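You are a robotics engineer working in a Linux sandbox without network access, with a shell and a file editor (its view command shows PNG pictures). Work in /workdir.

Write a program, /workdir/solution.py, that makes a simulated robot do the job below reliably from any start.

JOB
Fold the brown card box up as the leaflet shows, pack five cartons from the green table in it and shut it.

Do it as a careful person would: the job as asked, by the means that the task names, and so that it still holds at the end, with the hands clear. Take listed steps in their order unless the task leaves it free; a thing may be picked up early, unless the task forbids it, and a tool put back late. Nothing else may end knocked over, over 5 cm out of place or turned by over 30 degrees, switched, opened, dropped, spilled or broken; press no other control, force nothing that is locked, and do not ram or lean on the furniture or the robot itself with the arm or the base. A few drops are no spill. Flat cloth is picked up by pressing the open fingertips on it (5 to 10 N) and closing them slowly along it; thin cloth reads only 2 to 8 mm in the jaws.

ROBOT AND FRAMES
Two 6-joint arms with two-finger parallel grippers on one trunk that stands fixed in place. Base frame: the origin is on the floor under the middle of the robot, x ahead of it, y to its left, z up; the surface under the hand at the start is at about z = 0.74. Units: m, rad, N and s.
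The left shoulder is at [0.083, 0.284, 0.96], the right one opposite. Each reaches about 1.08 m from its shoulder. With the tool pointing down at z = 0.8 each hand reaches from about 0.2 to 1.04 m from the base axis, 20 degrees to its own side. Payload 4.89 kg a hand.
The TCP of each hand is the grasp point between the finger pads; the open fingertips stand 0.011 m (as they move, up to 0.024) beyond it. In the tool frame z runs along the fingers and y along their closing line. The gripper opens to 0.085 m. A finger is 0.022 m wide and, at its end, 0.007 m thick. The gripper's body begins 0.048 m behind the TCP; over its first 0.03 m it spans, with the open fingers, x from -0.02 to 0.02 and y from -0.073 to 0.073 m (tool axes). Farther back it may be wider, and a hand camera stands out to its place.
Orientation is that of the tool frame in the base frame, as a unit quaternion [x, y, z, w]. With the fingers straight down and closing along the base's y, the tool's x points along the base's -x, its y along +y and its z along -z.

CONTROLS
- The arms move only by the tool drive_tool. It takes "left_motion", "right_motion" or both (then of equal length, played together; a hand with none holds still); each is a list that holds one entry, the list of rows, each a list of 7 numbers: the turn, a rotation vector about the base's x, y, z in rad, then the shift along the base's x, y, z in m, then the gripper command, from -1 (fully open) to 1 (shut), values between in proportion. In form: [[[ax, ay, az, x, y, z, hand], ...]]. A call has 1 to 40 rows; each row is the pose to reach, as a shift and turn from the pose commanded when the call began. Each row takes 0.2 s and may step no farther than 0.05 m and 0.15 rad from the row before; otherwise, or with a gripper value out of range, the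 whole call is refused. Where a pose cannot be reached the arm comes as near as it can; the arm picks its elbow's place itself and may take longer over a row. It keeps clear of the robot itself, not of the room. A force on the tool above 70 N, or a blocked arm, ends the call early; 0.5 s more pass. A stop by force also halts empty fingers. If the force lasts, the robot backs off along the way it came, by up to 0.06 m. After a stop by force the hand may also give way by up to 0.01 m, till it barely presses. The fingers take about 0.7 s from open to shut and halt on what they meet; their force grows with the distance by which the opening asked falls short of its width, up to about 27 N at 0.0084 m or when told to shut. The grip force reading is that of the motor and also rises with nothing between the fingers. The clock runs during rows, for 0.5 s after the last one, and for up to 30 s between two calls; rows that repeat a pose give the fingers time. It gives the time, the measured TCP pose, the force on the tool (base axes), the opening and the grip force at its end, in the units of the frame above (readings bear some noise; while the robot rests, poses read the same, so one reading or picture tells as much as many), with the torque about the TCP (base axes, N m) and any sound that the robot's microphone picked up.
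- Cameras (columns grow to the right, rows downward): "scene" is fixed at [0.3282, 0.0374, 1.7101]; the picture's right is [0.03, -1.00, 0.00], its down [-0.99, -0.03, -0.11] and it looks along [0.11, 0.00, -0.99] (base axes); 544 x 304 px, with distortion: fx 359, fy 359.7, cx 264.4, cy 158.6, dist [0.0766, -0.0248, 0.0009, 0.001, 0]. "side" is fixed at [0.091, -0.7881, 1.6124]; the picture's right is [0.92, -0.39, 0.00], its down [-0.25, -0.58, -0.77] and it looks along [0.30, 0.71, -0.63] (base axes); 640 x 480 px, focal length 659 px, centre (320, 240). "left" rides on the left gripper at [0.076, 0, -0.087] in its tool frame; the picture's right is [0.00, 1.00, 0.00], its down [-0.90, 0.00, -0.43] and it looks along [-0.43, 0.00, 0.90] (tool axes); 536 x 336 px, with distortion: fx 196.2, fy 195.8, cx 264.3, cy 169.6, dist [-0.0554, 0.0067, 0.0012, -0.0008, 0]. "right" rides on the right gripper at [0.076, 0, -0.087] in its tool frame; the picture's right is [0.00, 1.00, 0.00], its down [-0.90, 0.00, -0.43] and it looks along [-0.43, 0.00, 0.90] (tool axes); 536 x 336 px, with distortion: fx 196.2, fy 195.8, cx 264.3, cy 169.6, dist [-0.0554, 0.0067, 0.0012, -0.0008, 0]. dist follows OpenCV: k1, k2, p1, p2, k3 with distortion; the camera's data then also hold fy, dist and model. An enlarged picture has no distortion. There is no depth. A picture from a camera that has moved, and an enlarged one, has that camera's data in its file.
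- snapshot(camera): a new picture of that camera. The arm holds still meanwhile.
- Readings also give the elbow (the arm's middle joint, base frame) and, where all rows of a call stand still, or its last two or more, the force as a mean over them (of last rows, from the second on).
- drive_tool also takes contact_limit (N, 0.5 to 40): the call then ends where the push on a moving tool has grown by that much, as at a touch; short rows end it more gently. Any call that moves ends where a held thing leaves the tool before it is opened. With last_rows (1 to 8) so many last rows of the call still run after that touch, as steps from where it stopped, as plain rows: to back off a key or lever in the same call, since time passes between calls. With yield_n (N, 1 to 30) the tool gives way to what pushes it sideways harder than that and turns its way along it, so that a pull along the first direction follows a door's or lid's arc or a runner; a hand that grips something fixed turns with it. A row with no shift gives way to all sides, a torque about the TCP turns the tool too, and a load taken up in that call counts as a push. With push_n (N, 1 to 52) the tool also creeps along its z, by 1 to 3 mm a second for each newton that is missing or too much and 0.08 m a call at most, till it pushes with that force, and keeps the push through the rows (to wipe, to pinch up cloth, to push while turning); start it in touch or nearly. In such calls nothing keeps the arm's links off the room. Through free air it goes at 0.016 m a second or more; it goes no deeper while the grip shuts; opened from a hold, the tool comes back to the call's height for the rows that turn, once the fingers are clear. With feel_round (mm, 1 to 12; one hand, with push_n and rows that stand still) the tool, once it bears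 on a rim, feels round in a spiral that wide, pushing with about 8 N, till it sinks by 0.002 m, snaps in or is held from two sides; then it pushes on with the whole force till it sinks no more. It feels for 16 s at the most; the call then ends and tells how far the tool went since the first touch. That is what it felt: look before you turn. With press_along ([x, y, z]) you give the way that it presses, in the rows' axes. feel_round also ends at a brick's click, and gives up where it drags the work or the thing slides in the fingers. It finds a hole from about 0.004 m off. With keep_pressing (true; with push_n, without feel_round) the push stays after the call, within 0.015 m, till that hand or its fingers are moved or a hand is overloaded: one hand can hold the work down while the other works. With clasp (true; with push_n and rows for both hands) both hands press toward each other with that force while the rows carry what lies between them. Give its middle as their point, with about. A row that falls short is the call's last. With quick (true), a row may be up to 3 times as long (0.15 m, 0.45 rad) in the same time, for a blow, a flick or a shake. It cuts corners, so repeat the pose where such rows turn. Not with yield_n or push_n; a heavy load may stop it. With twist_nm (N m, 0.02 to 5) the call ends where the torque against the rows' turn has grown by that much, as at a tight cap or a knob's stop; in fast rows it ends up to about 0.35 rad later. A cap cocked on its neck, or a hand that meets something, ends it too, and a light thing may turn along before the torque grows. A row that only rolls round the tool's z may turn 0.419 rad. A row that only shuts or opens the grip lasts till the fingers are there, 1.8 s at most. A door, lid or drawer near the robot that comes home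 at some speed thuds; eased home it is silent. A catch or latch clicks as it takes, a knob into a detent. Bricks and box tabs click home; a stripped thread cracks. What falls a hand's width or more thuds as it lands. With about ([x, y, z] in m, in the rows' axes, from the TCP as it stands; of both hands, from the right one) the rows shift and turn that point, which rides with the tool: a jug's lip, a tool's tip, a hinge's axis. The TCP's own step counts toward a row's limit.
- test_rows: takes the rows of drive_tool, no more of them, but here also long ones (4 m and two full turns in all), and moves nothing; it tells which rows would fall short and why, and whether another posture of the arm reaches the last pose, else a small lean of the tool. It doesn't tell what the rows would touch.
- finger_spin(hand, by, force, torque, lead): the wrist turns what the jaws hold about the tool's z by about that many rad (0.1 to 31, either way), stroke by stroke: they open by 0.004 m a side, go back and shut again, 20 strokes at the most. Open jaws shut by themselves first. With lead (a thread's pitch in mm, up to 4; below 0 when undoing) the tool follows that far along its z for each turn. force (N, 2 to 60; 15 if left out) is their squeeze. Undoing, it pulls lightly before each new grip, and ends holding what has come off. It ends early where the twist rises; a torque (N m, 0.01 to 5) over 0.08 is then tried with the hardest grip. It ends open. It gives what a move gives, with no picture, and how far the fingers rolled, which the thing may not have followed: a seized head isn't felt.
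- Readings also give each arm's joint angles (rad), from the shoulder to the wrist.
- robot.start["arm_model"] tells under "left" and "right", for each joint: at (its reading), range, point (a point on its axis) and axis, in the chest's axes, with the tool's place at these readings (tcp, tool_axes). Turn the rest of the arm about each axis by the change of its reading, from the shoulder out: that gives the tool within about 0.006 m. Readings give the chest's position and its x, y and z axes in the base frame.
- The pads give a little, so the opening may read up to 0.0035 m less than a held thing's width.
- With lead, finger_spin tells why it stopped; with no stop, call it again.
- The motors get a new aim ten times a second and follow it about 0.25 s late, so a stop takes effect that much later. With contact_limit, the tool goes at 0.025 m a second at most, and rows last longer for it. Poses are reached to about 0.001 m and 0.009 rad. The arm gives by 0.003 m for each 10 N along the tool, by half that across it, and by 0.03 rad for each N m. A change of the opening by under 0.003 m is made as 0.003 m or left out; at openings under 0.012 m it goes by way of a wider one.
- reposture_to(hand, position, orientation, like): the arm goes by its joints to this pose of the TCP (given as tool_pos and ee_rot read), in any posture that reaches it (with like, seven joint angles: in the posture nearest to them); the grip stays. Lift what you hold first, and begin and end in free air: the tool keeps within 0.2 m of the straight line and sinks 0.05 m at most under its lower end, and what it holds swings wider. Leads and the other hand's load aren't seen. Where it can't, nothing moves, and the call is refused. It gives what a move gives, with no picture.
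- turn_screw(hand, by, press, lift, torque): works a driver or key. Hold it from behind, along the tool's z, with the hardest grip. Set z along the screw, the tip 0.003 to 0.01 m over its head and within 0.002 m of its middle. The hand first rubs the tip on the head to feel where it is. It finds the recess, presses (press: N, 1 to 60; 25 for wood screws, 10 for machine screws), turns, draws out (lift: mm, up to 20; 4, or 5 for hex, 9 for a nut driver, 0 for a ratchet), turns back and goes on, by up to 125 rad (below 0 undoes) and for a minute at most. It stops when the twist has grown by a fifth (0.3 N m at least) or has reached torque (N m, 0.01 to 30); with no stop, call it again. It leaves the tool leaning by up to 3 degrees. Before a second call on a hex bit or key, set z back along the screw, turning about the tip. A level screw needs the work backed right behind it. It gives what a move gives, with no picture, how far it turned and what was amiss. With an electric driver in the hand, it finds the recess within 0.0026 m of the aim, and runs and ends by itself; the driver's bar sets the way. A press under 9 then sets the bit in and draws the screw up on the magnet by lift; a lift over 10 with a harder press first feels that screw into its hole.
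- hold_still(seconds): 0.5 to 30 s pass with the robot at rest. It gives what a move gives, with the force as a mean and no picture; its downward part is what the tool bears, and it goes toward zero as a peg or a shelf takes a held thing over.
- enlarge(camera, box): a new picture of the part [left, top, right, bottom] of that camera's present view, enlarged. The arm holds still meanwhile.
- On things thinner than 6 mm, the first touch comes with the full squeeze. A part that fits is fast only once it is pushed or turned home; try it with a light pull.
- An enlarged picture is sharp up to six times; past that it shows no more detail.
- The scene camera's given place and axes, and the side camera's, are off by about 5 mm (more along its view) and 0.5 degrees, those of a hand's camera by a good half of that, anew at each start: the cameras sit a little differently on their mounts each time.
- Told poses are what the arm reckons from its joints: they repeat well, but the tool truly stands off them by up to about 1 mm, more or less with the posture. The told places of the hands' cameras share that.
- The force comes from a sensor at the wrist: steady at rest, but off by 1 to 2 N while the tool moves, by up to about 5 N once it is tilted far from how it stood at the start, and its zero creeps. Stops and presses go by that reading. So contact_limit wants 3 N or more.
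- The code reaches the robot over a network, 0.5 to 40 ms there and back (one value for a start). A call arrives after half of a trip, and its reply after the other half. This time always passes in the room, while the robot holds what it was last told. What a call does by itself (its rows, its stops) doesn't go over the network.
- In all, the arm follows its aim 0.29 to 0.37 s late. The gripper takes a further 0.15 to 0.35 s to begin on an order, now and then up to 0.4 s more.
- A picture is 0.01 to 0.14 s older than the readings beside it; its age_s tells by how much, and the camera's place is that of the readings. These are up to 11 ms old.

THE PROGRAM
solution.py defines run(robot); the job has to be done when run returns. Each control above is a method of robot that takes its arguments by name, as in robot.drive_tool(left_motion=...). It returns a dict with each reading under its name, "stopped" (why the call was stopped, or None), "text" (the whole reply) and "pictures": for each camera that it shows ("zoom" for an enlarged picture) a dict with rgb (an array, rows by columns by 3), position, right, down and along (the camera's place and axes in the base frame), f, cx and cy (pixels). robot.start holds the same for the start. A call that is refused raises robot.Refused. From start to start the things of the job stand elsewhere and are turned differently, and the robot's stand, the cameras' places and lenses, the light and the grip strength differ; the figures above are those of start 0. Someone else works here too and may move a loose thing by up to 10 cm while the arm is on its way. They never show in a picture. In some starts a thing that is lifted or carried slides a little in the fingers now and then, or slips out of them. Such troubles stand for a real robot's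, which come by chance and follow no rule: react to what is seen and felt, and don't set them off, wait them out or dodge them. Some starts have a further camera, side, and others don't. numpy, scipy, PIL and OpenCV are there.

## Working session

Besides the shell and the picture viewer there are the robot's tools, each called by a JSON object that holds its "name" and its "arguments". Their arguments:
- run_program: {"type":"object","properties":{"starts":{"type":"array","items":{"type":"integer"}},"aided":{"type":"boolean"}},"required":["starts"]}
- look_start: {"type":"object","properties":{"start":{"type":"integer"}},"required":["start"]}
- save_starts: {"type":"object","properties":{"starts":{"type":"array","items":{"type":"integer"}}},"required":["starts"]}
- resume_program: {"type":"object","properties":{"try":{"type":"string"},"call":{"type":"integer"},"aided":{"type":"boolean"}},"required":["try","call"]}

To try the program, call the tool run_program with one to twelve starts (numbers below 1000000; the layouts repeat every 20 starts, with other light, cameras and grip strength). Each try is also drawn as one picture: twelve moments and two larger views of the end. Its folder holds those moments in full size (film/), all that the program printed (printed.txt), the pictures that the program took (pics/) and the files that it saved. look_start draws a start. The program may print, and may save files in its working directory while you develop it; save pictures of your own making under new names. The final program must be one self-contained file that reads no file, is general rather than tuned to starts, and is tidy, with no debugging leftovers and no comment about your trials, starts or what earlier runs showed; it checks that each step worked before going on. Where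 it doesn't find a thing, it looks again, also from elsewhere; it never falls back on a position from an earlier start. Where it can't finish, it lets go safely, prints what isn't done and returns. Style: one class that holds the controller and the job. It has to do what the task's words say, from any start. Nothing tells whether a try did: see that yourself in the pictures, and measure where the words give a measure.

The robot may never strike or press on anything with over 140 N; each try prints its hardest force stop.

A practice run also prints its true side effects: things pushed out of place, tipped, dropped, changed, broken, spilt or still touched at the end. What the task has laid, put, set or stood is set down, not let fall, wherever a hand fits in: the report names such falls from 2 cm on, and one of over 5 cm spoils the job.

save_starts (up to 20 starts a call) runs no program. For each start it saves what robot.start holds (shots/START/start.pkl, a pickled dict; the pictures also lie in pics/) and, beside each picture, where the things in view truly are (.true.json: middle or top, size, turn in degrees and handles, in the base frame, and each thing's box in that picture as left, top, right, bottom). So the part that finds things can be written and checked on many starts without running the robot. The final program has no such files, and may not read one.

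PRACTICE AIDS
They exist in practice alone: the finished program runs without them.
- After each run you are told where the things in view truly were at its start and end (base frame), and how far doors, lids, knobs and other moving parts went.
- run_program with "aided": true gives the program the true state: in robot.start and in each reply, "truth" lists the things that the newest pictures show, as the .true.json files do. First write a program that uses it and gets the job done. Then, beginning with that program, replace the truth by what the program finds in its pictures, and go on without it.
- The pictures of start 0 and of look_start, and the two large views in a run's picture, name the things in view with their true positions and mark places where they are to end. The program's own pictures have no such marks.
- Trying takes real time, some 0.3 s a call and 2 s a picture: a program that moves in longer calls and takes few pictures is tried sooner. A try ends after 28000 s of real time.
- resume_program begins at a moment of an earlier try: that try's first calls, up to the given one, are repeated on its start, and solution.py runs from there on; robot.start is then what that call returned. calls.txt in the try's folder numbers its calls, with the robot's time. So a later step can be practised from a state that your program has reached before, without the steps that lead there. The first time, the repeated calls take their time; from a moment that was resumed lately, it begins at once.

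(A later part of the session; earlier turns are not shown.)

View /workdir/m1.png

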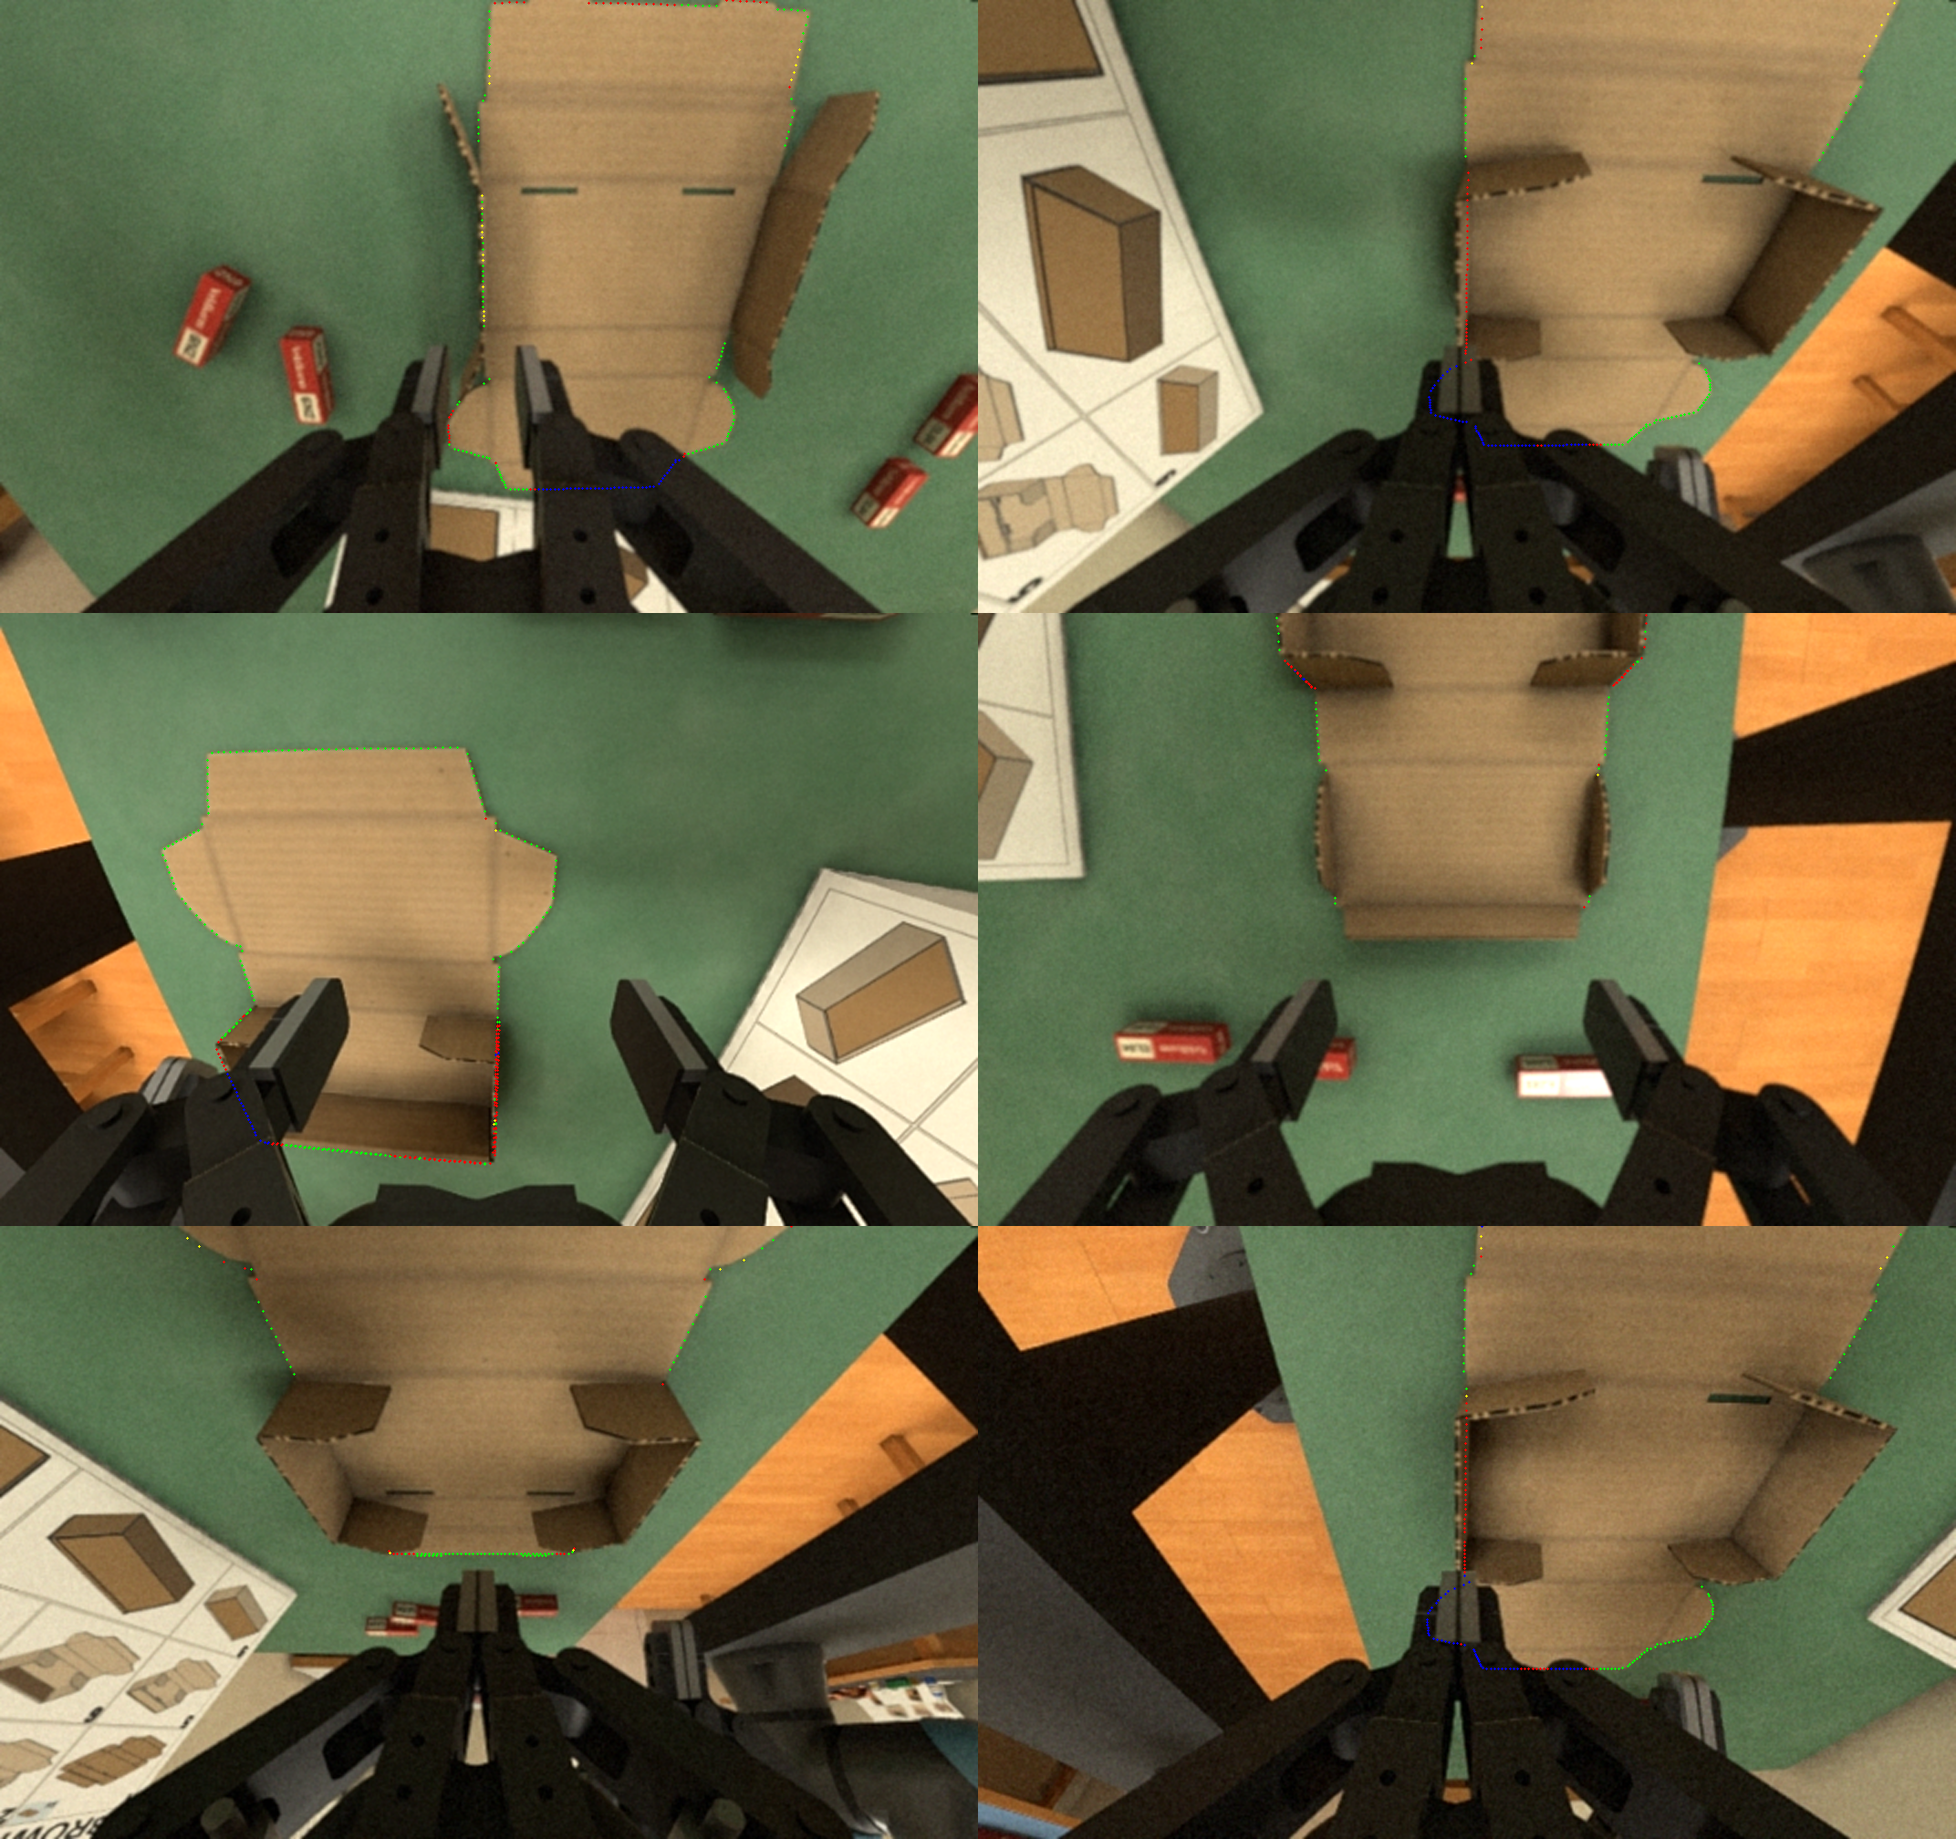

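```bash
cd /workdir && ./lg 035_start14 | sed -n '/== front/,$p' | cut -c1-240 | head -110
```

```text
== front at call 173
   fit v48 ['l', 'r'] share 0.70 moved 1.2 err [-0.4 -1.1] -0.12 tilt 0 lbe=88 lfe=79 ls=83 rbe=88 rfe=79 rs=84 (0.1s)
#178 t=389 press:271 |l [0 39 9] e[0.4 -0.8 14.9] F[-7 0 37] w0.0
#181 t=396 square_sides:736 |l F[-6 -0 37] |r [110 -15 28] e[2.6 -0.2 0.2] F[6 -2 -2] w0.0
#182 t=397 square_sides:737 |l F[-5 -1 36] |r [123 -15 32] F[1 -1 0] w0.0
#185 t=404 square_sides:736 |l F[-3 -1 36] |r [-108 -15 27] F[-2 -1 -0] w0.0
#186 t=406 square_sides:737 |l F[-3 -1 36] |r [-121 -15 32] F[2 -1 -0] w0.0
#189 t=414 catch_edge:613 |l F[-2 -1 36] |r [1 -106 2] e[0.8 -3.4 1.1] F[-0 -9 4] w85.5
#190 t=415 catch_edge:619 |l F[-2 0 36] |r [1 -105 2] e[0.9 -4.3 1.0] F[0 -14 4] w85.5
#191 t=419 catch_edge:622 |l F[-2 2 36] |r [1 -103 19] e[1.0 -2.9 0.2] F[1 -10 1] w85.5
#192 t=422 catch_edge:623 |l F[-2 2 36] |r [1 -111 5] F[0 -0 1] w84.7
#193 t=424 raise_front:749 |l F[-1 3 36] |r [1 -104 3] e[0.9 -3.4 0.6] F[1 -12 2] w85.5
#194 t=430 raise_front:750 |l F[-1 3 36] |r [1 -34 86] F[1 -2 0] w42.6
#196 t=435 raise_front:753 |l F[-1 3 36] |r [0 -82 55] F[0 -1 0] w84.7
#199 t=444 roll_front_over:761 |l F[0 -0 35] |r [0 -54 82] F[1 -4 -1] w0.0
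#200 t=446 roll_front_over:765 |l F[0 0 35] |r [1 -21 62] F[2 -3 3] w0.0
#201 t=449 roll_front_over:765 |l F[0 0 35] |r [1 -29 61] F[1 -1 4] w0.0
#202 t=451 roll_front_over:765 |l F[0 -0 35] |r [1 -39 60] e[0.9 0.5 1.7] F[2 -1 4] w0.0
#203 t=453 roll_front_over:765 |l F[1 -0 34] |r [1 -36 54] e[0.7 -2.4 8.0] F[-6 -12 19] w0.0
#204 t=455 roll_front_over:765 |l F[2 1 34] |r [4 -26 52] e[3.4 -4.9 16.1] F[-3 -20 39] w0.0
#205 t=458 roll_front_over:765 |l F[0 1 35] |r [1 -16 27] e[1.2 1.2 2.1] F[1 1 4] w0.0
#206 t=459 press_home:773 |l [3 40 9] e[2.9 0.4 18.5] F[-2 3 45] w0.0 |r F[1 1 3]
#207 t=461 press_home:774 |l F[-2 3 45] |r [1 -12 4] F[0 2 2] w0.0
#208 t=467 press_home:775 |l F[-1 -8 44] |r [0 -37 5] e[0.1 7.6 -1.0] F[2 23 -2] w0.0
#209 t=468 press_home:776 |l F[-1 -7 44] |r [1 -30 6] F[0 -1 1] w0.0
#210 t=470 press_home:778 |l F[-1 -7 44] |r [1 -51 60] F[1 -1 -0] w0.0
#211 t=476 press_home:779 |l F[1 -7 43] |r [1 -50 48] e[0.5 0.7 11.8] F[-8 -1 31] w0.0 TXT heard: click, click
#212 t=478 press_home:780 |l F[-1 -6 44] |r [1 -52 61] F[0 -1 0] w0.0
   fit v49 ['r'] share 0.96 moved 0.8 err [-0.6 -0.5] 0.11 tilt 0 fw=89 iw=94 lbe=88 ls=89 rbe=88 rs=89 wt=86 (0.0s)
   measure {'front': 91.0} err [-0.6 -0.5] 0.11 tilt 0 fw=89 iw=94 lbe=88 ls=89 rbe=88 rs=89 wt=86
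== lid_panels at call 216
   fit v51 ['r', 'l'] share 0.71 moved 1.0 err [-0.7 0.5] -0.18 tilt 0 lbe=88 ls=89 rbe=88 wt=86 (0.2s)
#221 t=495 press:271 |r [-35 112 7] e[0.3 -0.2 16.3] F[-7 -4 37] w0.0
#222 t=498 catch_edge:613 |l [86 162 3] e[3.8 -0.7 1.9] F[13 -0 2] w85.5 |r F[-7 -4 38]
#223 t=502 catch_edge:622 |l [83 162 18] e[2.7 -0.5 1.6] F[10 -0 1] w85.5 |r F[-7 -4 38]
#224 t=504 catch_edge:623 |l [92 163 7] F[1 -1 0] w85.1 |r F[-7 -4 38]
#225 t=506 raise_panel:635 |l [86 163 4] e[3.2 -0.3 1.9] F[14 -2 1] w85.5 |r F[-7 -4 38]
#226 t=511 raise_panel:636 |l [74 163 28] e[1.7 -0.2 2.6] F[9 -1 4] w85.5 |r F[-7 -4 37]
#227 t=514 raise_panel:637 |l [71 163 17] F[4 -1 2] w55.9 |r F[-7 -4 38]
#228 t=516 raise_panel:638 |l [90 162 45] F[1 -0 0] w55.1 |r F[-7 -4 38]
#229 t=518 fold_panel:662 |l [143 162 46] F[0 -1 0] w0.0 |r F[-7 -4 38]
#230 t=519 fold_panel:663 |l [143 163 4] F[1 -1 1] w0.0 |r F[-7 -4 38]
#231 t=526 fold_panel:665 |l [70 162 12] e[-0.2 -0.5 1.7] F[1 -0 3] w0.0 |r F[-6 -4 38]
#233 t=538 fold_panel:670 |l [112 162 45] F[0 -1 -0] w0.0 |r F[-6 -4 38]
   fit v53 ['r', 'l'] share 0.72 moved 0.1 err [-0.9 0.1] -0.16 tilt 0 lbe=88 rbe=88 rlw=97 rs=89 wt=86 (0.1s)
#239 t=546 press:271 |r [36 112 8] e[0.9 0.0 16.5] F[-9 -5 35] w0.0
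#240 t=548 catch_edge:613 |l [-85 163 3] e[-2.3 -0.0 1.7] F[-5 -1 5] w85.5 |r F[-8 -5 35]
#241 t=549 catch_edge:619 |l [-85 163 3] e[-4.1 -0.2 1.4] F[-11 2 7] w85.5 |r F[-7 -5 35]
#242 t=554 catch_edge:622 |l [-81 163 15] e[-2.8 0.3 -1.0] F[-6 2 -2] w85.5 |r F[-4 -4 34]
#243 t=556 catch_edge:623 |l [-90 163 6] F[1 -0 0] w85.1 |r F[-4 -4 34]
#244 t=558 raise_panel:635 |l [-83 162 3] e[-2.5 -0.7 0.6] F[-7 0 3] w85.5 |r F[-3 -4 34]
#245 t=563 raise_panel:636 |l [-72 163 26] e[-2.6 -0.2 0.8] F[-8 -1 3] w85.5 |r F[-3 -4 34]
#246 t=566 raise_panel:637 |l [-70 163 17] F[-2 1 1] w55.5 |r F[-3 -4 34]
#247 t=568 raise_panel:638 |l [-89 162 45] F[1 0 -1] w55.1 |r F[-3 -4 34]
#248 t=570 fold_panel:662 |l [-145 163 45] F[2 -0 -0] w0.0 |r F[-3 -4 34]
#249 t=571 fold_panel:663 |l [-145 163 4] F[1 0 0] w0.0 |r F[-3 -3 35]
#250 t=578 fold_panel:665 |l [-70 163 11] F[-0 -1 3] w0.0 |r F[-3 -4 34]
#252 t=589 fold_panel:670 |l [-113 162 45] F[1 -0 -0] w0.0 |r F[-2 -4 34]
   fit v55 ['r', 'l'] share 0.76 moved 1.8 err [0.0 0.5] 0.03 tilt 0 lbe=88 llw=95 ls=89 rbe=88 rlw=97 wt=86 (0.2s)
#258 t=600 press:271 |r [1 110 7] e[1.1 -0.1 16.4] F[-7 -4 38] w0.0
#259 t=602 catch_edge:613 |l [-1 192 3] e[-0.6 2.5 1.7] F[1 8 4] w85.5 |r F[-7 -4 38]
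#260 t=602 catch_edge:619 |l [-1 192 3] e[-0.6 3.5 1.5] F[1 12 5] w85.5 |r F[-7 -5 38]
#261 t=606 catch_edge:622 |l [-1 191 16] e[-0.8 4.3 -0.1] F[2 15 0] w85.5 |r F[-7 -6 38]
#262 t=609 catch_edge:623 |l [-0 198 7] F[1 -1 -0] w85.1 |r F[-6 -5 38]
#263 t=611 raise_panel:635 |l [-1 192 3] e[-0.6 3.7 0.6] F[-1 12 2] w85.5 |r F[-7 -5 38]
#264 t=616 raise_panel:636 |l [-1 181 28] e[-0.6 3.5 2.2] F[-0 11 4] w85.5 |r F[-6 -6 38]
#265 t=623 raise_panel:637 |l [-0 185 31] e[-0.1 6.9 12.8] F[-6 24 32] w61.6 |r F[-4 -7 37]
#266 t=626 raise_panel:638 |l [-0 196 47] F[1 -0 -0] w55.5 |r F[-5 -7 38]
#267 t=628 fold_panel:662 |l [-0 250 46] F[1 -1 -0] w0.0 |r F[-5 -7 38]
#268 t=629 fold_panel:663 |l [0 251 4] F[0 -1 0] w0.0 |r F[-5 -7 38]
#269 t=634 fold_panel:665 |l [1 195 27] F[1 4 1] w0.0 |r F[-5 -7 38]
#271 t=642 fold_panel:670 |l [1 218 46] F[1 -1 -1] w0.0 |r F[-5 -7 38]
   fit v56 ['r'] share 0.51 moved 0.3 err [-1.0 0.9] 0.03 tilt 0 lbe=88 llw=95 ls=89 flap=66 rbe=88 rlw=97 rs=89 (0.1s)
!! FAILED the box has moved
#276 t=654 retreat:280 |l [-123 488 223] F[0 -0 -0] w84.7 |r [1 204 151] F[-0 -1 0] w85.1
#277 t=656 retreat:281 |l [-123 488 223] F[1 -1 -0] w84.7 |r [1 204 151] F[-0 -0 0] w85.1
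   fit v59 ['s'] share 0.91 moved 1.2 err [-0.5 -0.1] -0.05 tilt 0 fw=89 iw=94 lfe=90 llw=95 flap=66 wt=86 (0.1s)
   cartons [460 296] [602 -372] [650 -304] [776 270] [670 280] edge 360.0 work [540. -40.   0.]
   fit v60 ['r'] share 0.62 moved 0.5 err [-1.0 -0.1] 0.00 tilt 0 lbe=88 llw=95 ls=89 flap=66 rbe=88 rlw=97 rs=89 (0.1s)
!! FAILED the box has moved
#285 t=669 retreat:280 |l [-124 489 223] F[1 -0 -0] w84.7 |r [-0 204 151] F[0 -0 0] w85.1
#286 t=671 retreat:281 |l [-124 489 223] F[1 -0 -0] w84.7 |r [-0 204 151] F[0 -0 0] w85.1
   fit v63 ['s'] share 0.91 moved 1.2 err [-0.6 -0.1] -0.06 tilt 0 fw=89 iw=94 lfe=90 llw=95 flap=66 wt=86 (0.1s)
   cartons [602 -372] [460 296] [650 -304] [670 280] [774 270] edge 360.0 work [540. -40.   0.]
   fit v64 ['r'] share 0.54 moved 1.3 err [-1.5 -1.1] -0.32 tilt 0 lbe=88 llw=95 ls=89 flap=66 rbe=88 rlw=97 rs=89 (0.1s)
!! FAILED the box has moved
#294 t=684 retreat:280 |l [-124 489 223] F[1 -1 -0] w84.7 |r [-0 204 151] F[0 0 -0] w85.1
#295 t=686 retreat:281 |l [-124 489 223] F[1 -0 -0] w84.7 |r [-0 204 151] F[0 -0 0] w85.1
   fit v67 ['s'] share 0.93 moved 1.3 err [-0.6 -0.1] -0.05 tilt 0 fw=89 iw=94 lfe=90 llw=95 flap=66 wt=86 (0.1s)
   cartons [460 296] [602 -372] [650 -304] [774 270] [670 282] [716 276] edge 360.0 work [540. -40.   0.]
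   fit v68 ['r'] share 0.52 moved 1.5 err [-1.3 1.2] -0.14 tilt 0 lbe=88 llw=95 ls=89 flap=66 rbe=88 rlw=97 rs=89 (0.1s)
!! FAILED the box has moved
#303 t=699 retreat:280 |l [-125 489 223] F[0 -1 -0] w84.7 |r [-0 204 152] F[-0 -0 0] w85.1
#304 t=701 retreat:281 |l [-125 489 223] F[0 -1 -0] w84.7 |r [-0 204 152] F[-0 -0 -0] w85.1
```

```bash
cd /workdir && for r in 025 026; do echo "=== $r"; ./lg $r | cut -c1-250 | head -70; done
```

```text
=== 025
frame [535.3 -39.1] 89.57
#2 t=239 travel |l [0 40 16] F[-0.2 -0.2 -0.8] w0.0 |r [1 -113 11] F[0.8 -0.2 0.4] w84.7
#3 t=241 press |l [1 40 9] e[0.5 0.6 14.8] F[-8.2 1.3 36.5] w0.0
#4 t=243 edge |l F[-7 1 36] |r [0 -107 3] e[0.3 -4.2 1.5] F[1.9 -11.8 3.1] w85.5
#5 t=245  |l F[-6 3 36] |r [0 -106 7] e[0.2 -3.6 0.1] F[1.6 -12.4 0.3] w85.5
#6 t=249 lifted |l F[-5 4 36] |r [0 -103 20] e[0.3 -2.5 0.7] F[2.0 -9.9 0.9] w85.5
#7 t=251  |l F[-5 4 35] |r [-0 -112 7] F[0.6 -0.5 0.4] w84.7
#8 t=253 edge2 |l F[-4 4 36] |r [0 -105 3] e[0.0 -3.1 0.8] F[1.7 -11.1 1.8] w85.5
#9 t=259 up |l F[-3 3 35] |r [0 -36 87] F[0.2 -2.3 -0.3] w42.6
     ('[2 1 2]', -1.0, 1) fw=82 iw=6 lbe=89 lfe=88 rbe=88 rfe=88 wt=7
#13 t=264  |l F[-2 3 35] |r [-0 -84 56] F[1.2 -0.8 0.5] w85.1
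     ('[2 1 1]', -1.0, 0) fw=44 lbe=89 lfe=79 rbe=88 rfe=79
#15 t=270 travel |l F[-1 2 35] |r [-1 -166 49] F[1.7 -0.8 0.6] w0.0
#16 t=273 wall |l F[-2 2 35] |r [-1 -54 84] F[-0.1 -3.2 0.3] w0.0
     ('[3 0 2]', -1.0, 1) fw=91 iw=6 lbe=89 lfe=91 rbe=88 rfe=91 wt=8
#18 t=276 roll[93 72 30 20] |l F[-1 2 35] |r [-0 -19 61] e[-0.2 -0.5 1.6] F[1.3 -4.3 2.8] w0.0
     ('[3 0 1]', -1.0, 0) fw=94 iw=13 lbe=89 lfe=114 rbe=88 rfe=119 wt=53
#20 t=278 roll[82 80 28 20] |l F[-1 2 35] |r [-0 -28 62] e[-0.4 0.9 2.4] F[1.6 -0.4 3.8] w0.0
     ('[3 0 1]', -1.0, 0) fw=92 iw=10 lbe=89 lfe=104 rbe=88 rfe=103 wt=52
#22 t=280 roll[70 90 27 20] |l F[-1 2 35] |r [0 -39 61] e[0.3 0.8 2.3] F[0.9 -1.1 4.7] w0.0
     ('[3 0 1]', -1.0, 0) fw=92 iw=8 lbe=89 lfe=100 rbe=88 rfe=99 wt=48
#24 t=282 roll[ 70 120  30  14] |l F[-0 2 34] |r [0 -36 54] e[0.1 -2.2 8.2] F[-1.5 -10.6 17.7] w0.0
     ('[3 0 1]', -1.0, 0) fw=92 iw=23 lbe=89 lfe=101 rbe=88 rfe=100 wt=51
#26 t=284 roll[ 80 128  37   8] |l F[1 3 34] |r [2 -26 52] e[2.2 -5.1 16.1] F[-2.6 -19.3 37.4] w0.0
     ('[3 0 1]', -1.0, 0) fw=92 iw=33 lbe=89 lfe=102 rbe=88 rfe=100 wt=56
#28 t=287 roll[ 88 140  38   2] |l F[-0 1 34] |r [0 -16 27] e[0.1 1.3 2.2] F[1.0 1.1 4.6] w0.0
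     ('[3 0 1]', -1.0, 0) fw=87 iw=58 lbe=89 lfe=89 rbe=88 rfe=89 wt=82
#30 t=289 roll[ 90 160  37  -4] |l F[-0 1 35] |r [-0 -24 17] e[-0.3 1.9 2.0] F[2.2 3.0 4.2] w0.0
     ('[3 0 1]', -1.0, 0) fw=88 iw=63 lbe=89 lfe=90 rbe=88 rfe=90 wt=94
#32 t=291 roll[ 90 180  34  -6] |l F[1 -6 34] |r [-0 -27 18] e[-0.4 9.1 5.2] F[-1.1 24.4 8.9] w0.0
     ('[3 -2 1]', -1.0, 0) fw=89 iw=64 lbe=89 lfe=90 rbe=88 rfe=90 wt=95
#34 t=294 roll[ 90 190  34  -6] |l F[0 -13 34] |r [-0 -31 18] e[-0.3 11.4 6.9] F[-2.6 31.4 12.0] w0.0
     ('[3 -5 1]', -1.0, 0) fw=89 iw=66 lbe=89 lfe=90 rbe=88 rfe=90 wt=94
#36 t=296 roll[ 90 200  34  -6] |l F[0 -18 34] |r [-0 -34 19] e[-0.2 14.0 8.3] F[-0.9 38.4 12.7] w0.0
     ('[3 -7 1]', 0.0, 0) fw=89 iw=68 lbe=89 lfe=90 rbe=88 rfe=90 wt=92
#38 t=297  |l F[-0 -17 34] |r [-0 -32 13] e[-0.3 1.8 2.3] F[1.7 4.8 2.8] w0.0
#39 t=299  |l F[-1 -14 34] |r [-0 -34 80] F[0.4 0.1 0.1] w0.0
     ('[3 -6 1]', 0.0, 0) fw=52 iw=40 lbe=89 lfe=86 rbe=88 rfe=86 wt=54
#41 t=301  |l [0 41 15] F[0.0 -0.4 -1.1] w0.0
#42 t=306 travel |l [-88 419 176] F[0.8 -0.6 0.5] w0.0 |r [-82 -341 177] F[0.6 -0.1 0.0] w0.0
frame [536.2 -40.5] 89.8
     ('[-0 0 1]', 0.0, 0) fw=52 iw=40 lfe=86 ls=88 rfe=86 wt=54
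=== 026
frame [535.3 -39.1] 89.57
#2 t=240 travel |l [-0 41 17] e[-0.3 1.3 0.9] F[-0.2 -0.2 -1.1] w0.0 |r [0 -113 11] F[0.8 -0.6 0.3] w84.7
#3 t=242 press |l [0 41 9] e[0.0 1.5 14.8] F[-7.7 1.1 33.6] w0.0
#4 t=244 edge |l F[-7 2 33] |r [1 -107 3] e[0.5 -4.2 1.6] F[1.8 -14.8 2.3] w85.5
#5 t=246  |l F[-6 5 34] |r [0 -106 7] e[0.3 -3.7 -0.2] F[1.3 -11.9 0.3] w85.5
#6 t=249 lifted |l F[-5 5 34] |r [0 -104 20] e[0.4 -2.8 0.4] F[1.6 -9.6 1.6] w85.5
#7 t=252  |l F[-4 5 33] |r [-0 -112 7] F[0.2 -0.4 0.2] w84.7
#8 t=254 edge2 |l F[-4 5 33] |r [0 -105 3] e[0.1 -3.0 0.6] F[1.2 -12.9 2.5] w85.5
#9 t=260 up |l F[-3 4 33] |r [-1 -36 88] F[0.3 -2.6 -0.7] w42.9
     ('[2 0 2]', -1.0, 1) fw=82 iw=6 lbe=89 lfe=88 rbe=88 rfe=88 wt=7
#13 t=265  |l F[-2 4 33] |r [-0 -83 56] F[0.4 0.3 0.3] w85.1
     ('[2 0 1]', -1.0, 0) fw=44 lbe=89 lfe=79 rbe=88 rfe=79
#15 t=270 travel |l F[-2 2 32] |r [-0 -165 49] F[1.0 -0.4 0.0] w0.0
#16 t=274 wall |l F[-2 2 33] |r [-0 -55 83] F[2.0 -3.5 0.7] w0.0
     ('[2 0 4]', -1.0, 2) bw=2 fw=91 iw=5 lbe=89 lfe=91 rbe=88 rfe=91 wt=7
#18 t=276 roll[93 72 30 20] |l F[-1 2 32] |r [-0 -19 61] e[-0.0 -0.7 1.4] F[1.3 -3.3 3.0] w0.0
#19 t=279 roll[82 80 28 20] |l F[-1 2 32] |r [-0 -28 63] e[-0.4 1.1 2.6] F[1.3 -0.6 3.6] w0.0
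#20 t=281 roll[70 90 27 20] |l F[-1 2 32] |r [0 -40 60] e[0.3 0.4 2.2] F[1.2 -0.5 4.6] w0.0
#21 t=283 roll[ 70 120  30  14] |l F[-0 3 32] |r [0 -36 54] e[0.1 -2.5 8.2] F[-1.5 -12.6 19.0] w0.0
#22 t=285 roll[ 80 128  37   8] |l F[0 3 31] |r [2 -26 52] e[2.2 -5.7 16.0] F[-2.7 -19.4 36.8] w0.0
#23 t=288 roll[ 88 140  38   2] |l F[-2 2 33] |r [-0 -16 27] e[-0.2 1.3 2.2] F[0.7 1.3 4.1] w0.0
     ('[2 0 1]', -1.0, 0) fw=87 iw=58 lbe=89 lfe=89 rbe=88 rfe=89 wt=81
#25 t=288 press |l [2 41 9] e[2.0 1.3 19.7] F[-5.7 4.1 45.4] w0.0 |r F[2 2 4]
#26 t=291 down |l F[-6 4 46] |r [-1 -12 6] e[-0.6 0.7 1.7] F[-0.0 2.7 1.9] w0.0
     ('[2 0 1]', -1.0, 0) fw=88 iw=54 lbe=89 lfe=90 ls=89 rbe=88 rfe=90 wt=91
#28 t=292 push-20 |l F[-5 3 46] |r [-1 -17 4] e[-0.9 2.5 -0.2] F[2.2 7.3 -1.8] w0.0
     ('[2 0 1]', -1.0, 0) fw=88 iw=62 lbe=89 lfe=90 ls=89 rbe=88 rfe=90 wt=92
#30 t=294 push-24 |l F[-5 3 45] |r [-1 -22 4] e[-1.1 2.1 -0.5] F[0.7 6.1 -2.5] w0.0
     ('[2 0 2]', -1.0, 0) fw=89 iw=68 lbe=89 lfe=90 ls=89 rbe=88 rfe=90 wt=92
#32 t=295 push-28 |l F[-3 0 45] |r [-1 -24 4] e[-1.0 3.6 -0.6] F[0.6 11.6 -2.9] w0.0
     ('[3 -1 2]', -1.0, 0) fw=88 iw=76 lbe=89 lfe=90 ls=89 rbe=88 rfe=90 wt=87
#34 t=296 push-32 |l F[-3 -0 45] |r [-1 -28 5] e[-0.8 4.1 -0.3] F[0.0 12.8 -3.4] w0.0
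     ('[3 -1 2]', -1.0, 1) fw=89 iw=89 lbe=89 lfe=90 rbe=88 rfe=90 wt=78
#36 t=297 push-36 |l F[-2 -1 45] |r [-1 -31 6] e[-0.7 4.2 -0.0] F[0.2 13.7 -3.2] w0.0
     ('[3 -1 2]', -1.0, 1) fw=89 iw=100 lbe=89 lfe=90 rbe=88 rfe=90 wt=72
#38 t=298 push-40 |l F[-2 -1 45] |r [-1 -36 6] e[-0.7 3.7 0.3] F[1.5 10.5 -2.4] w0.0
     ('[3 -1 2]', -1.0, 0) fw=90 iw=109 lbe=89 lfe=90 rbe=88 rfe=90 wt=70
#40 t=300 push-44 |l F[-2 -2 45] |r [-1 -37 6] e[-0.8 6.2 -0.0] F[2.1 16.7 -3.1] w0.0
     ('[3 -1 1]', -1.0, 0) fw=90 iw=108 lbe=89 lfe=90 rbe=88 rfe=90 wt=72
#42 t=300 push-48 |l F[-1 -8 45] |r [-1 -40 6] e[-1.0 7.9 -0.1] F[1.9 25.6 -4.5] w0.0
     ('[3 -4 1]', -1.0, 0) fw=90 iw=108 lbe=89 lfe=90 rbe=88 rfe=90 wt=72
#44 t=302  |l F[-1 -8 45] |r [-1 -33 6] F[0.5 -0.1 0.3] w0.0
#45 t=304  |l F[-1 -8 45] |r [1 -33 76] F[0.2 -0.6 0.0] w0.0
     ('[3 -4 1]', -1.0, 0) fw=90 iw=104 lbe=89 lfe=90 rbe=88 rfe=90 wt=74
#47 t=305  |l [-0 41 11] F[0.2 -0.6 -1.1] w0.0
#48 t=311 travel |l [-89 419 177] F[1.3 -0.5 0.5] w0.0 |r [-82 -341 176] F[0.6 -0.6 0.5] w0.0
frame [535.8 -39.9] 89.24
     ('[0 -0 1]', -1.0, 0) fw=90 iw=104 lfe=90 ls=89 rfe=90 wt=74
```

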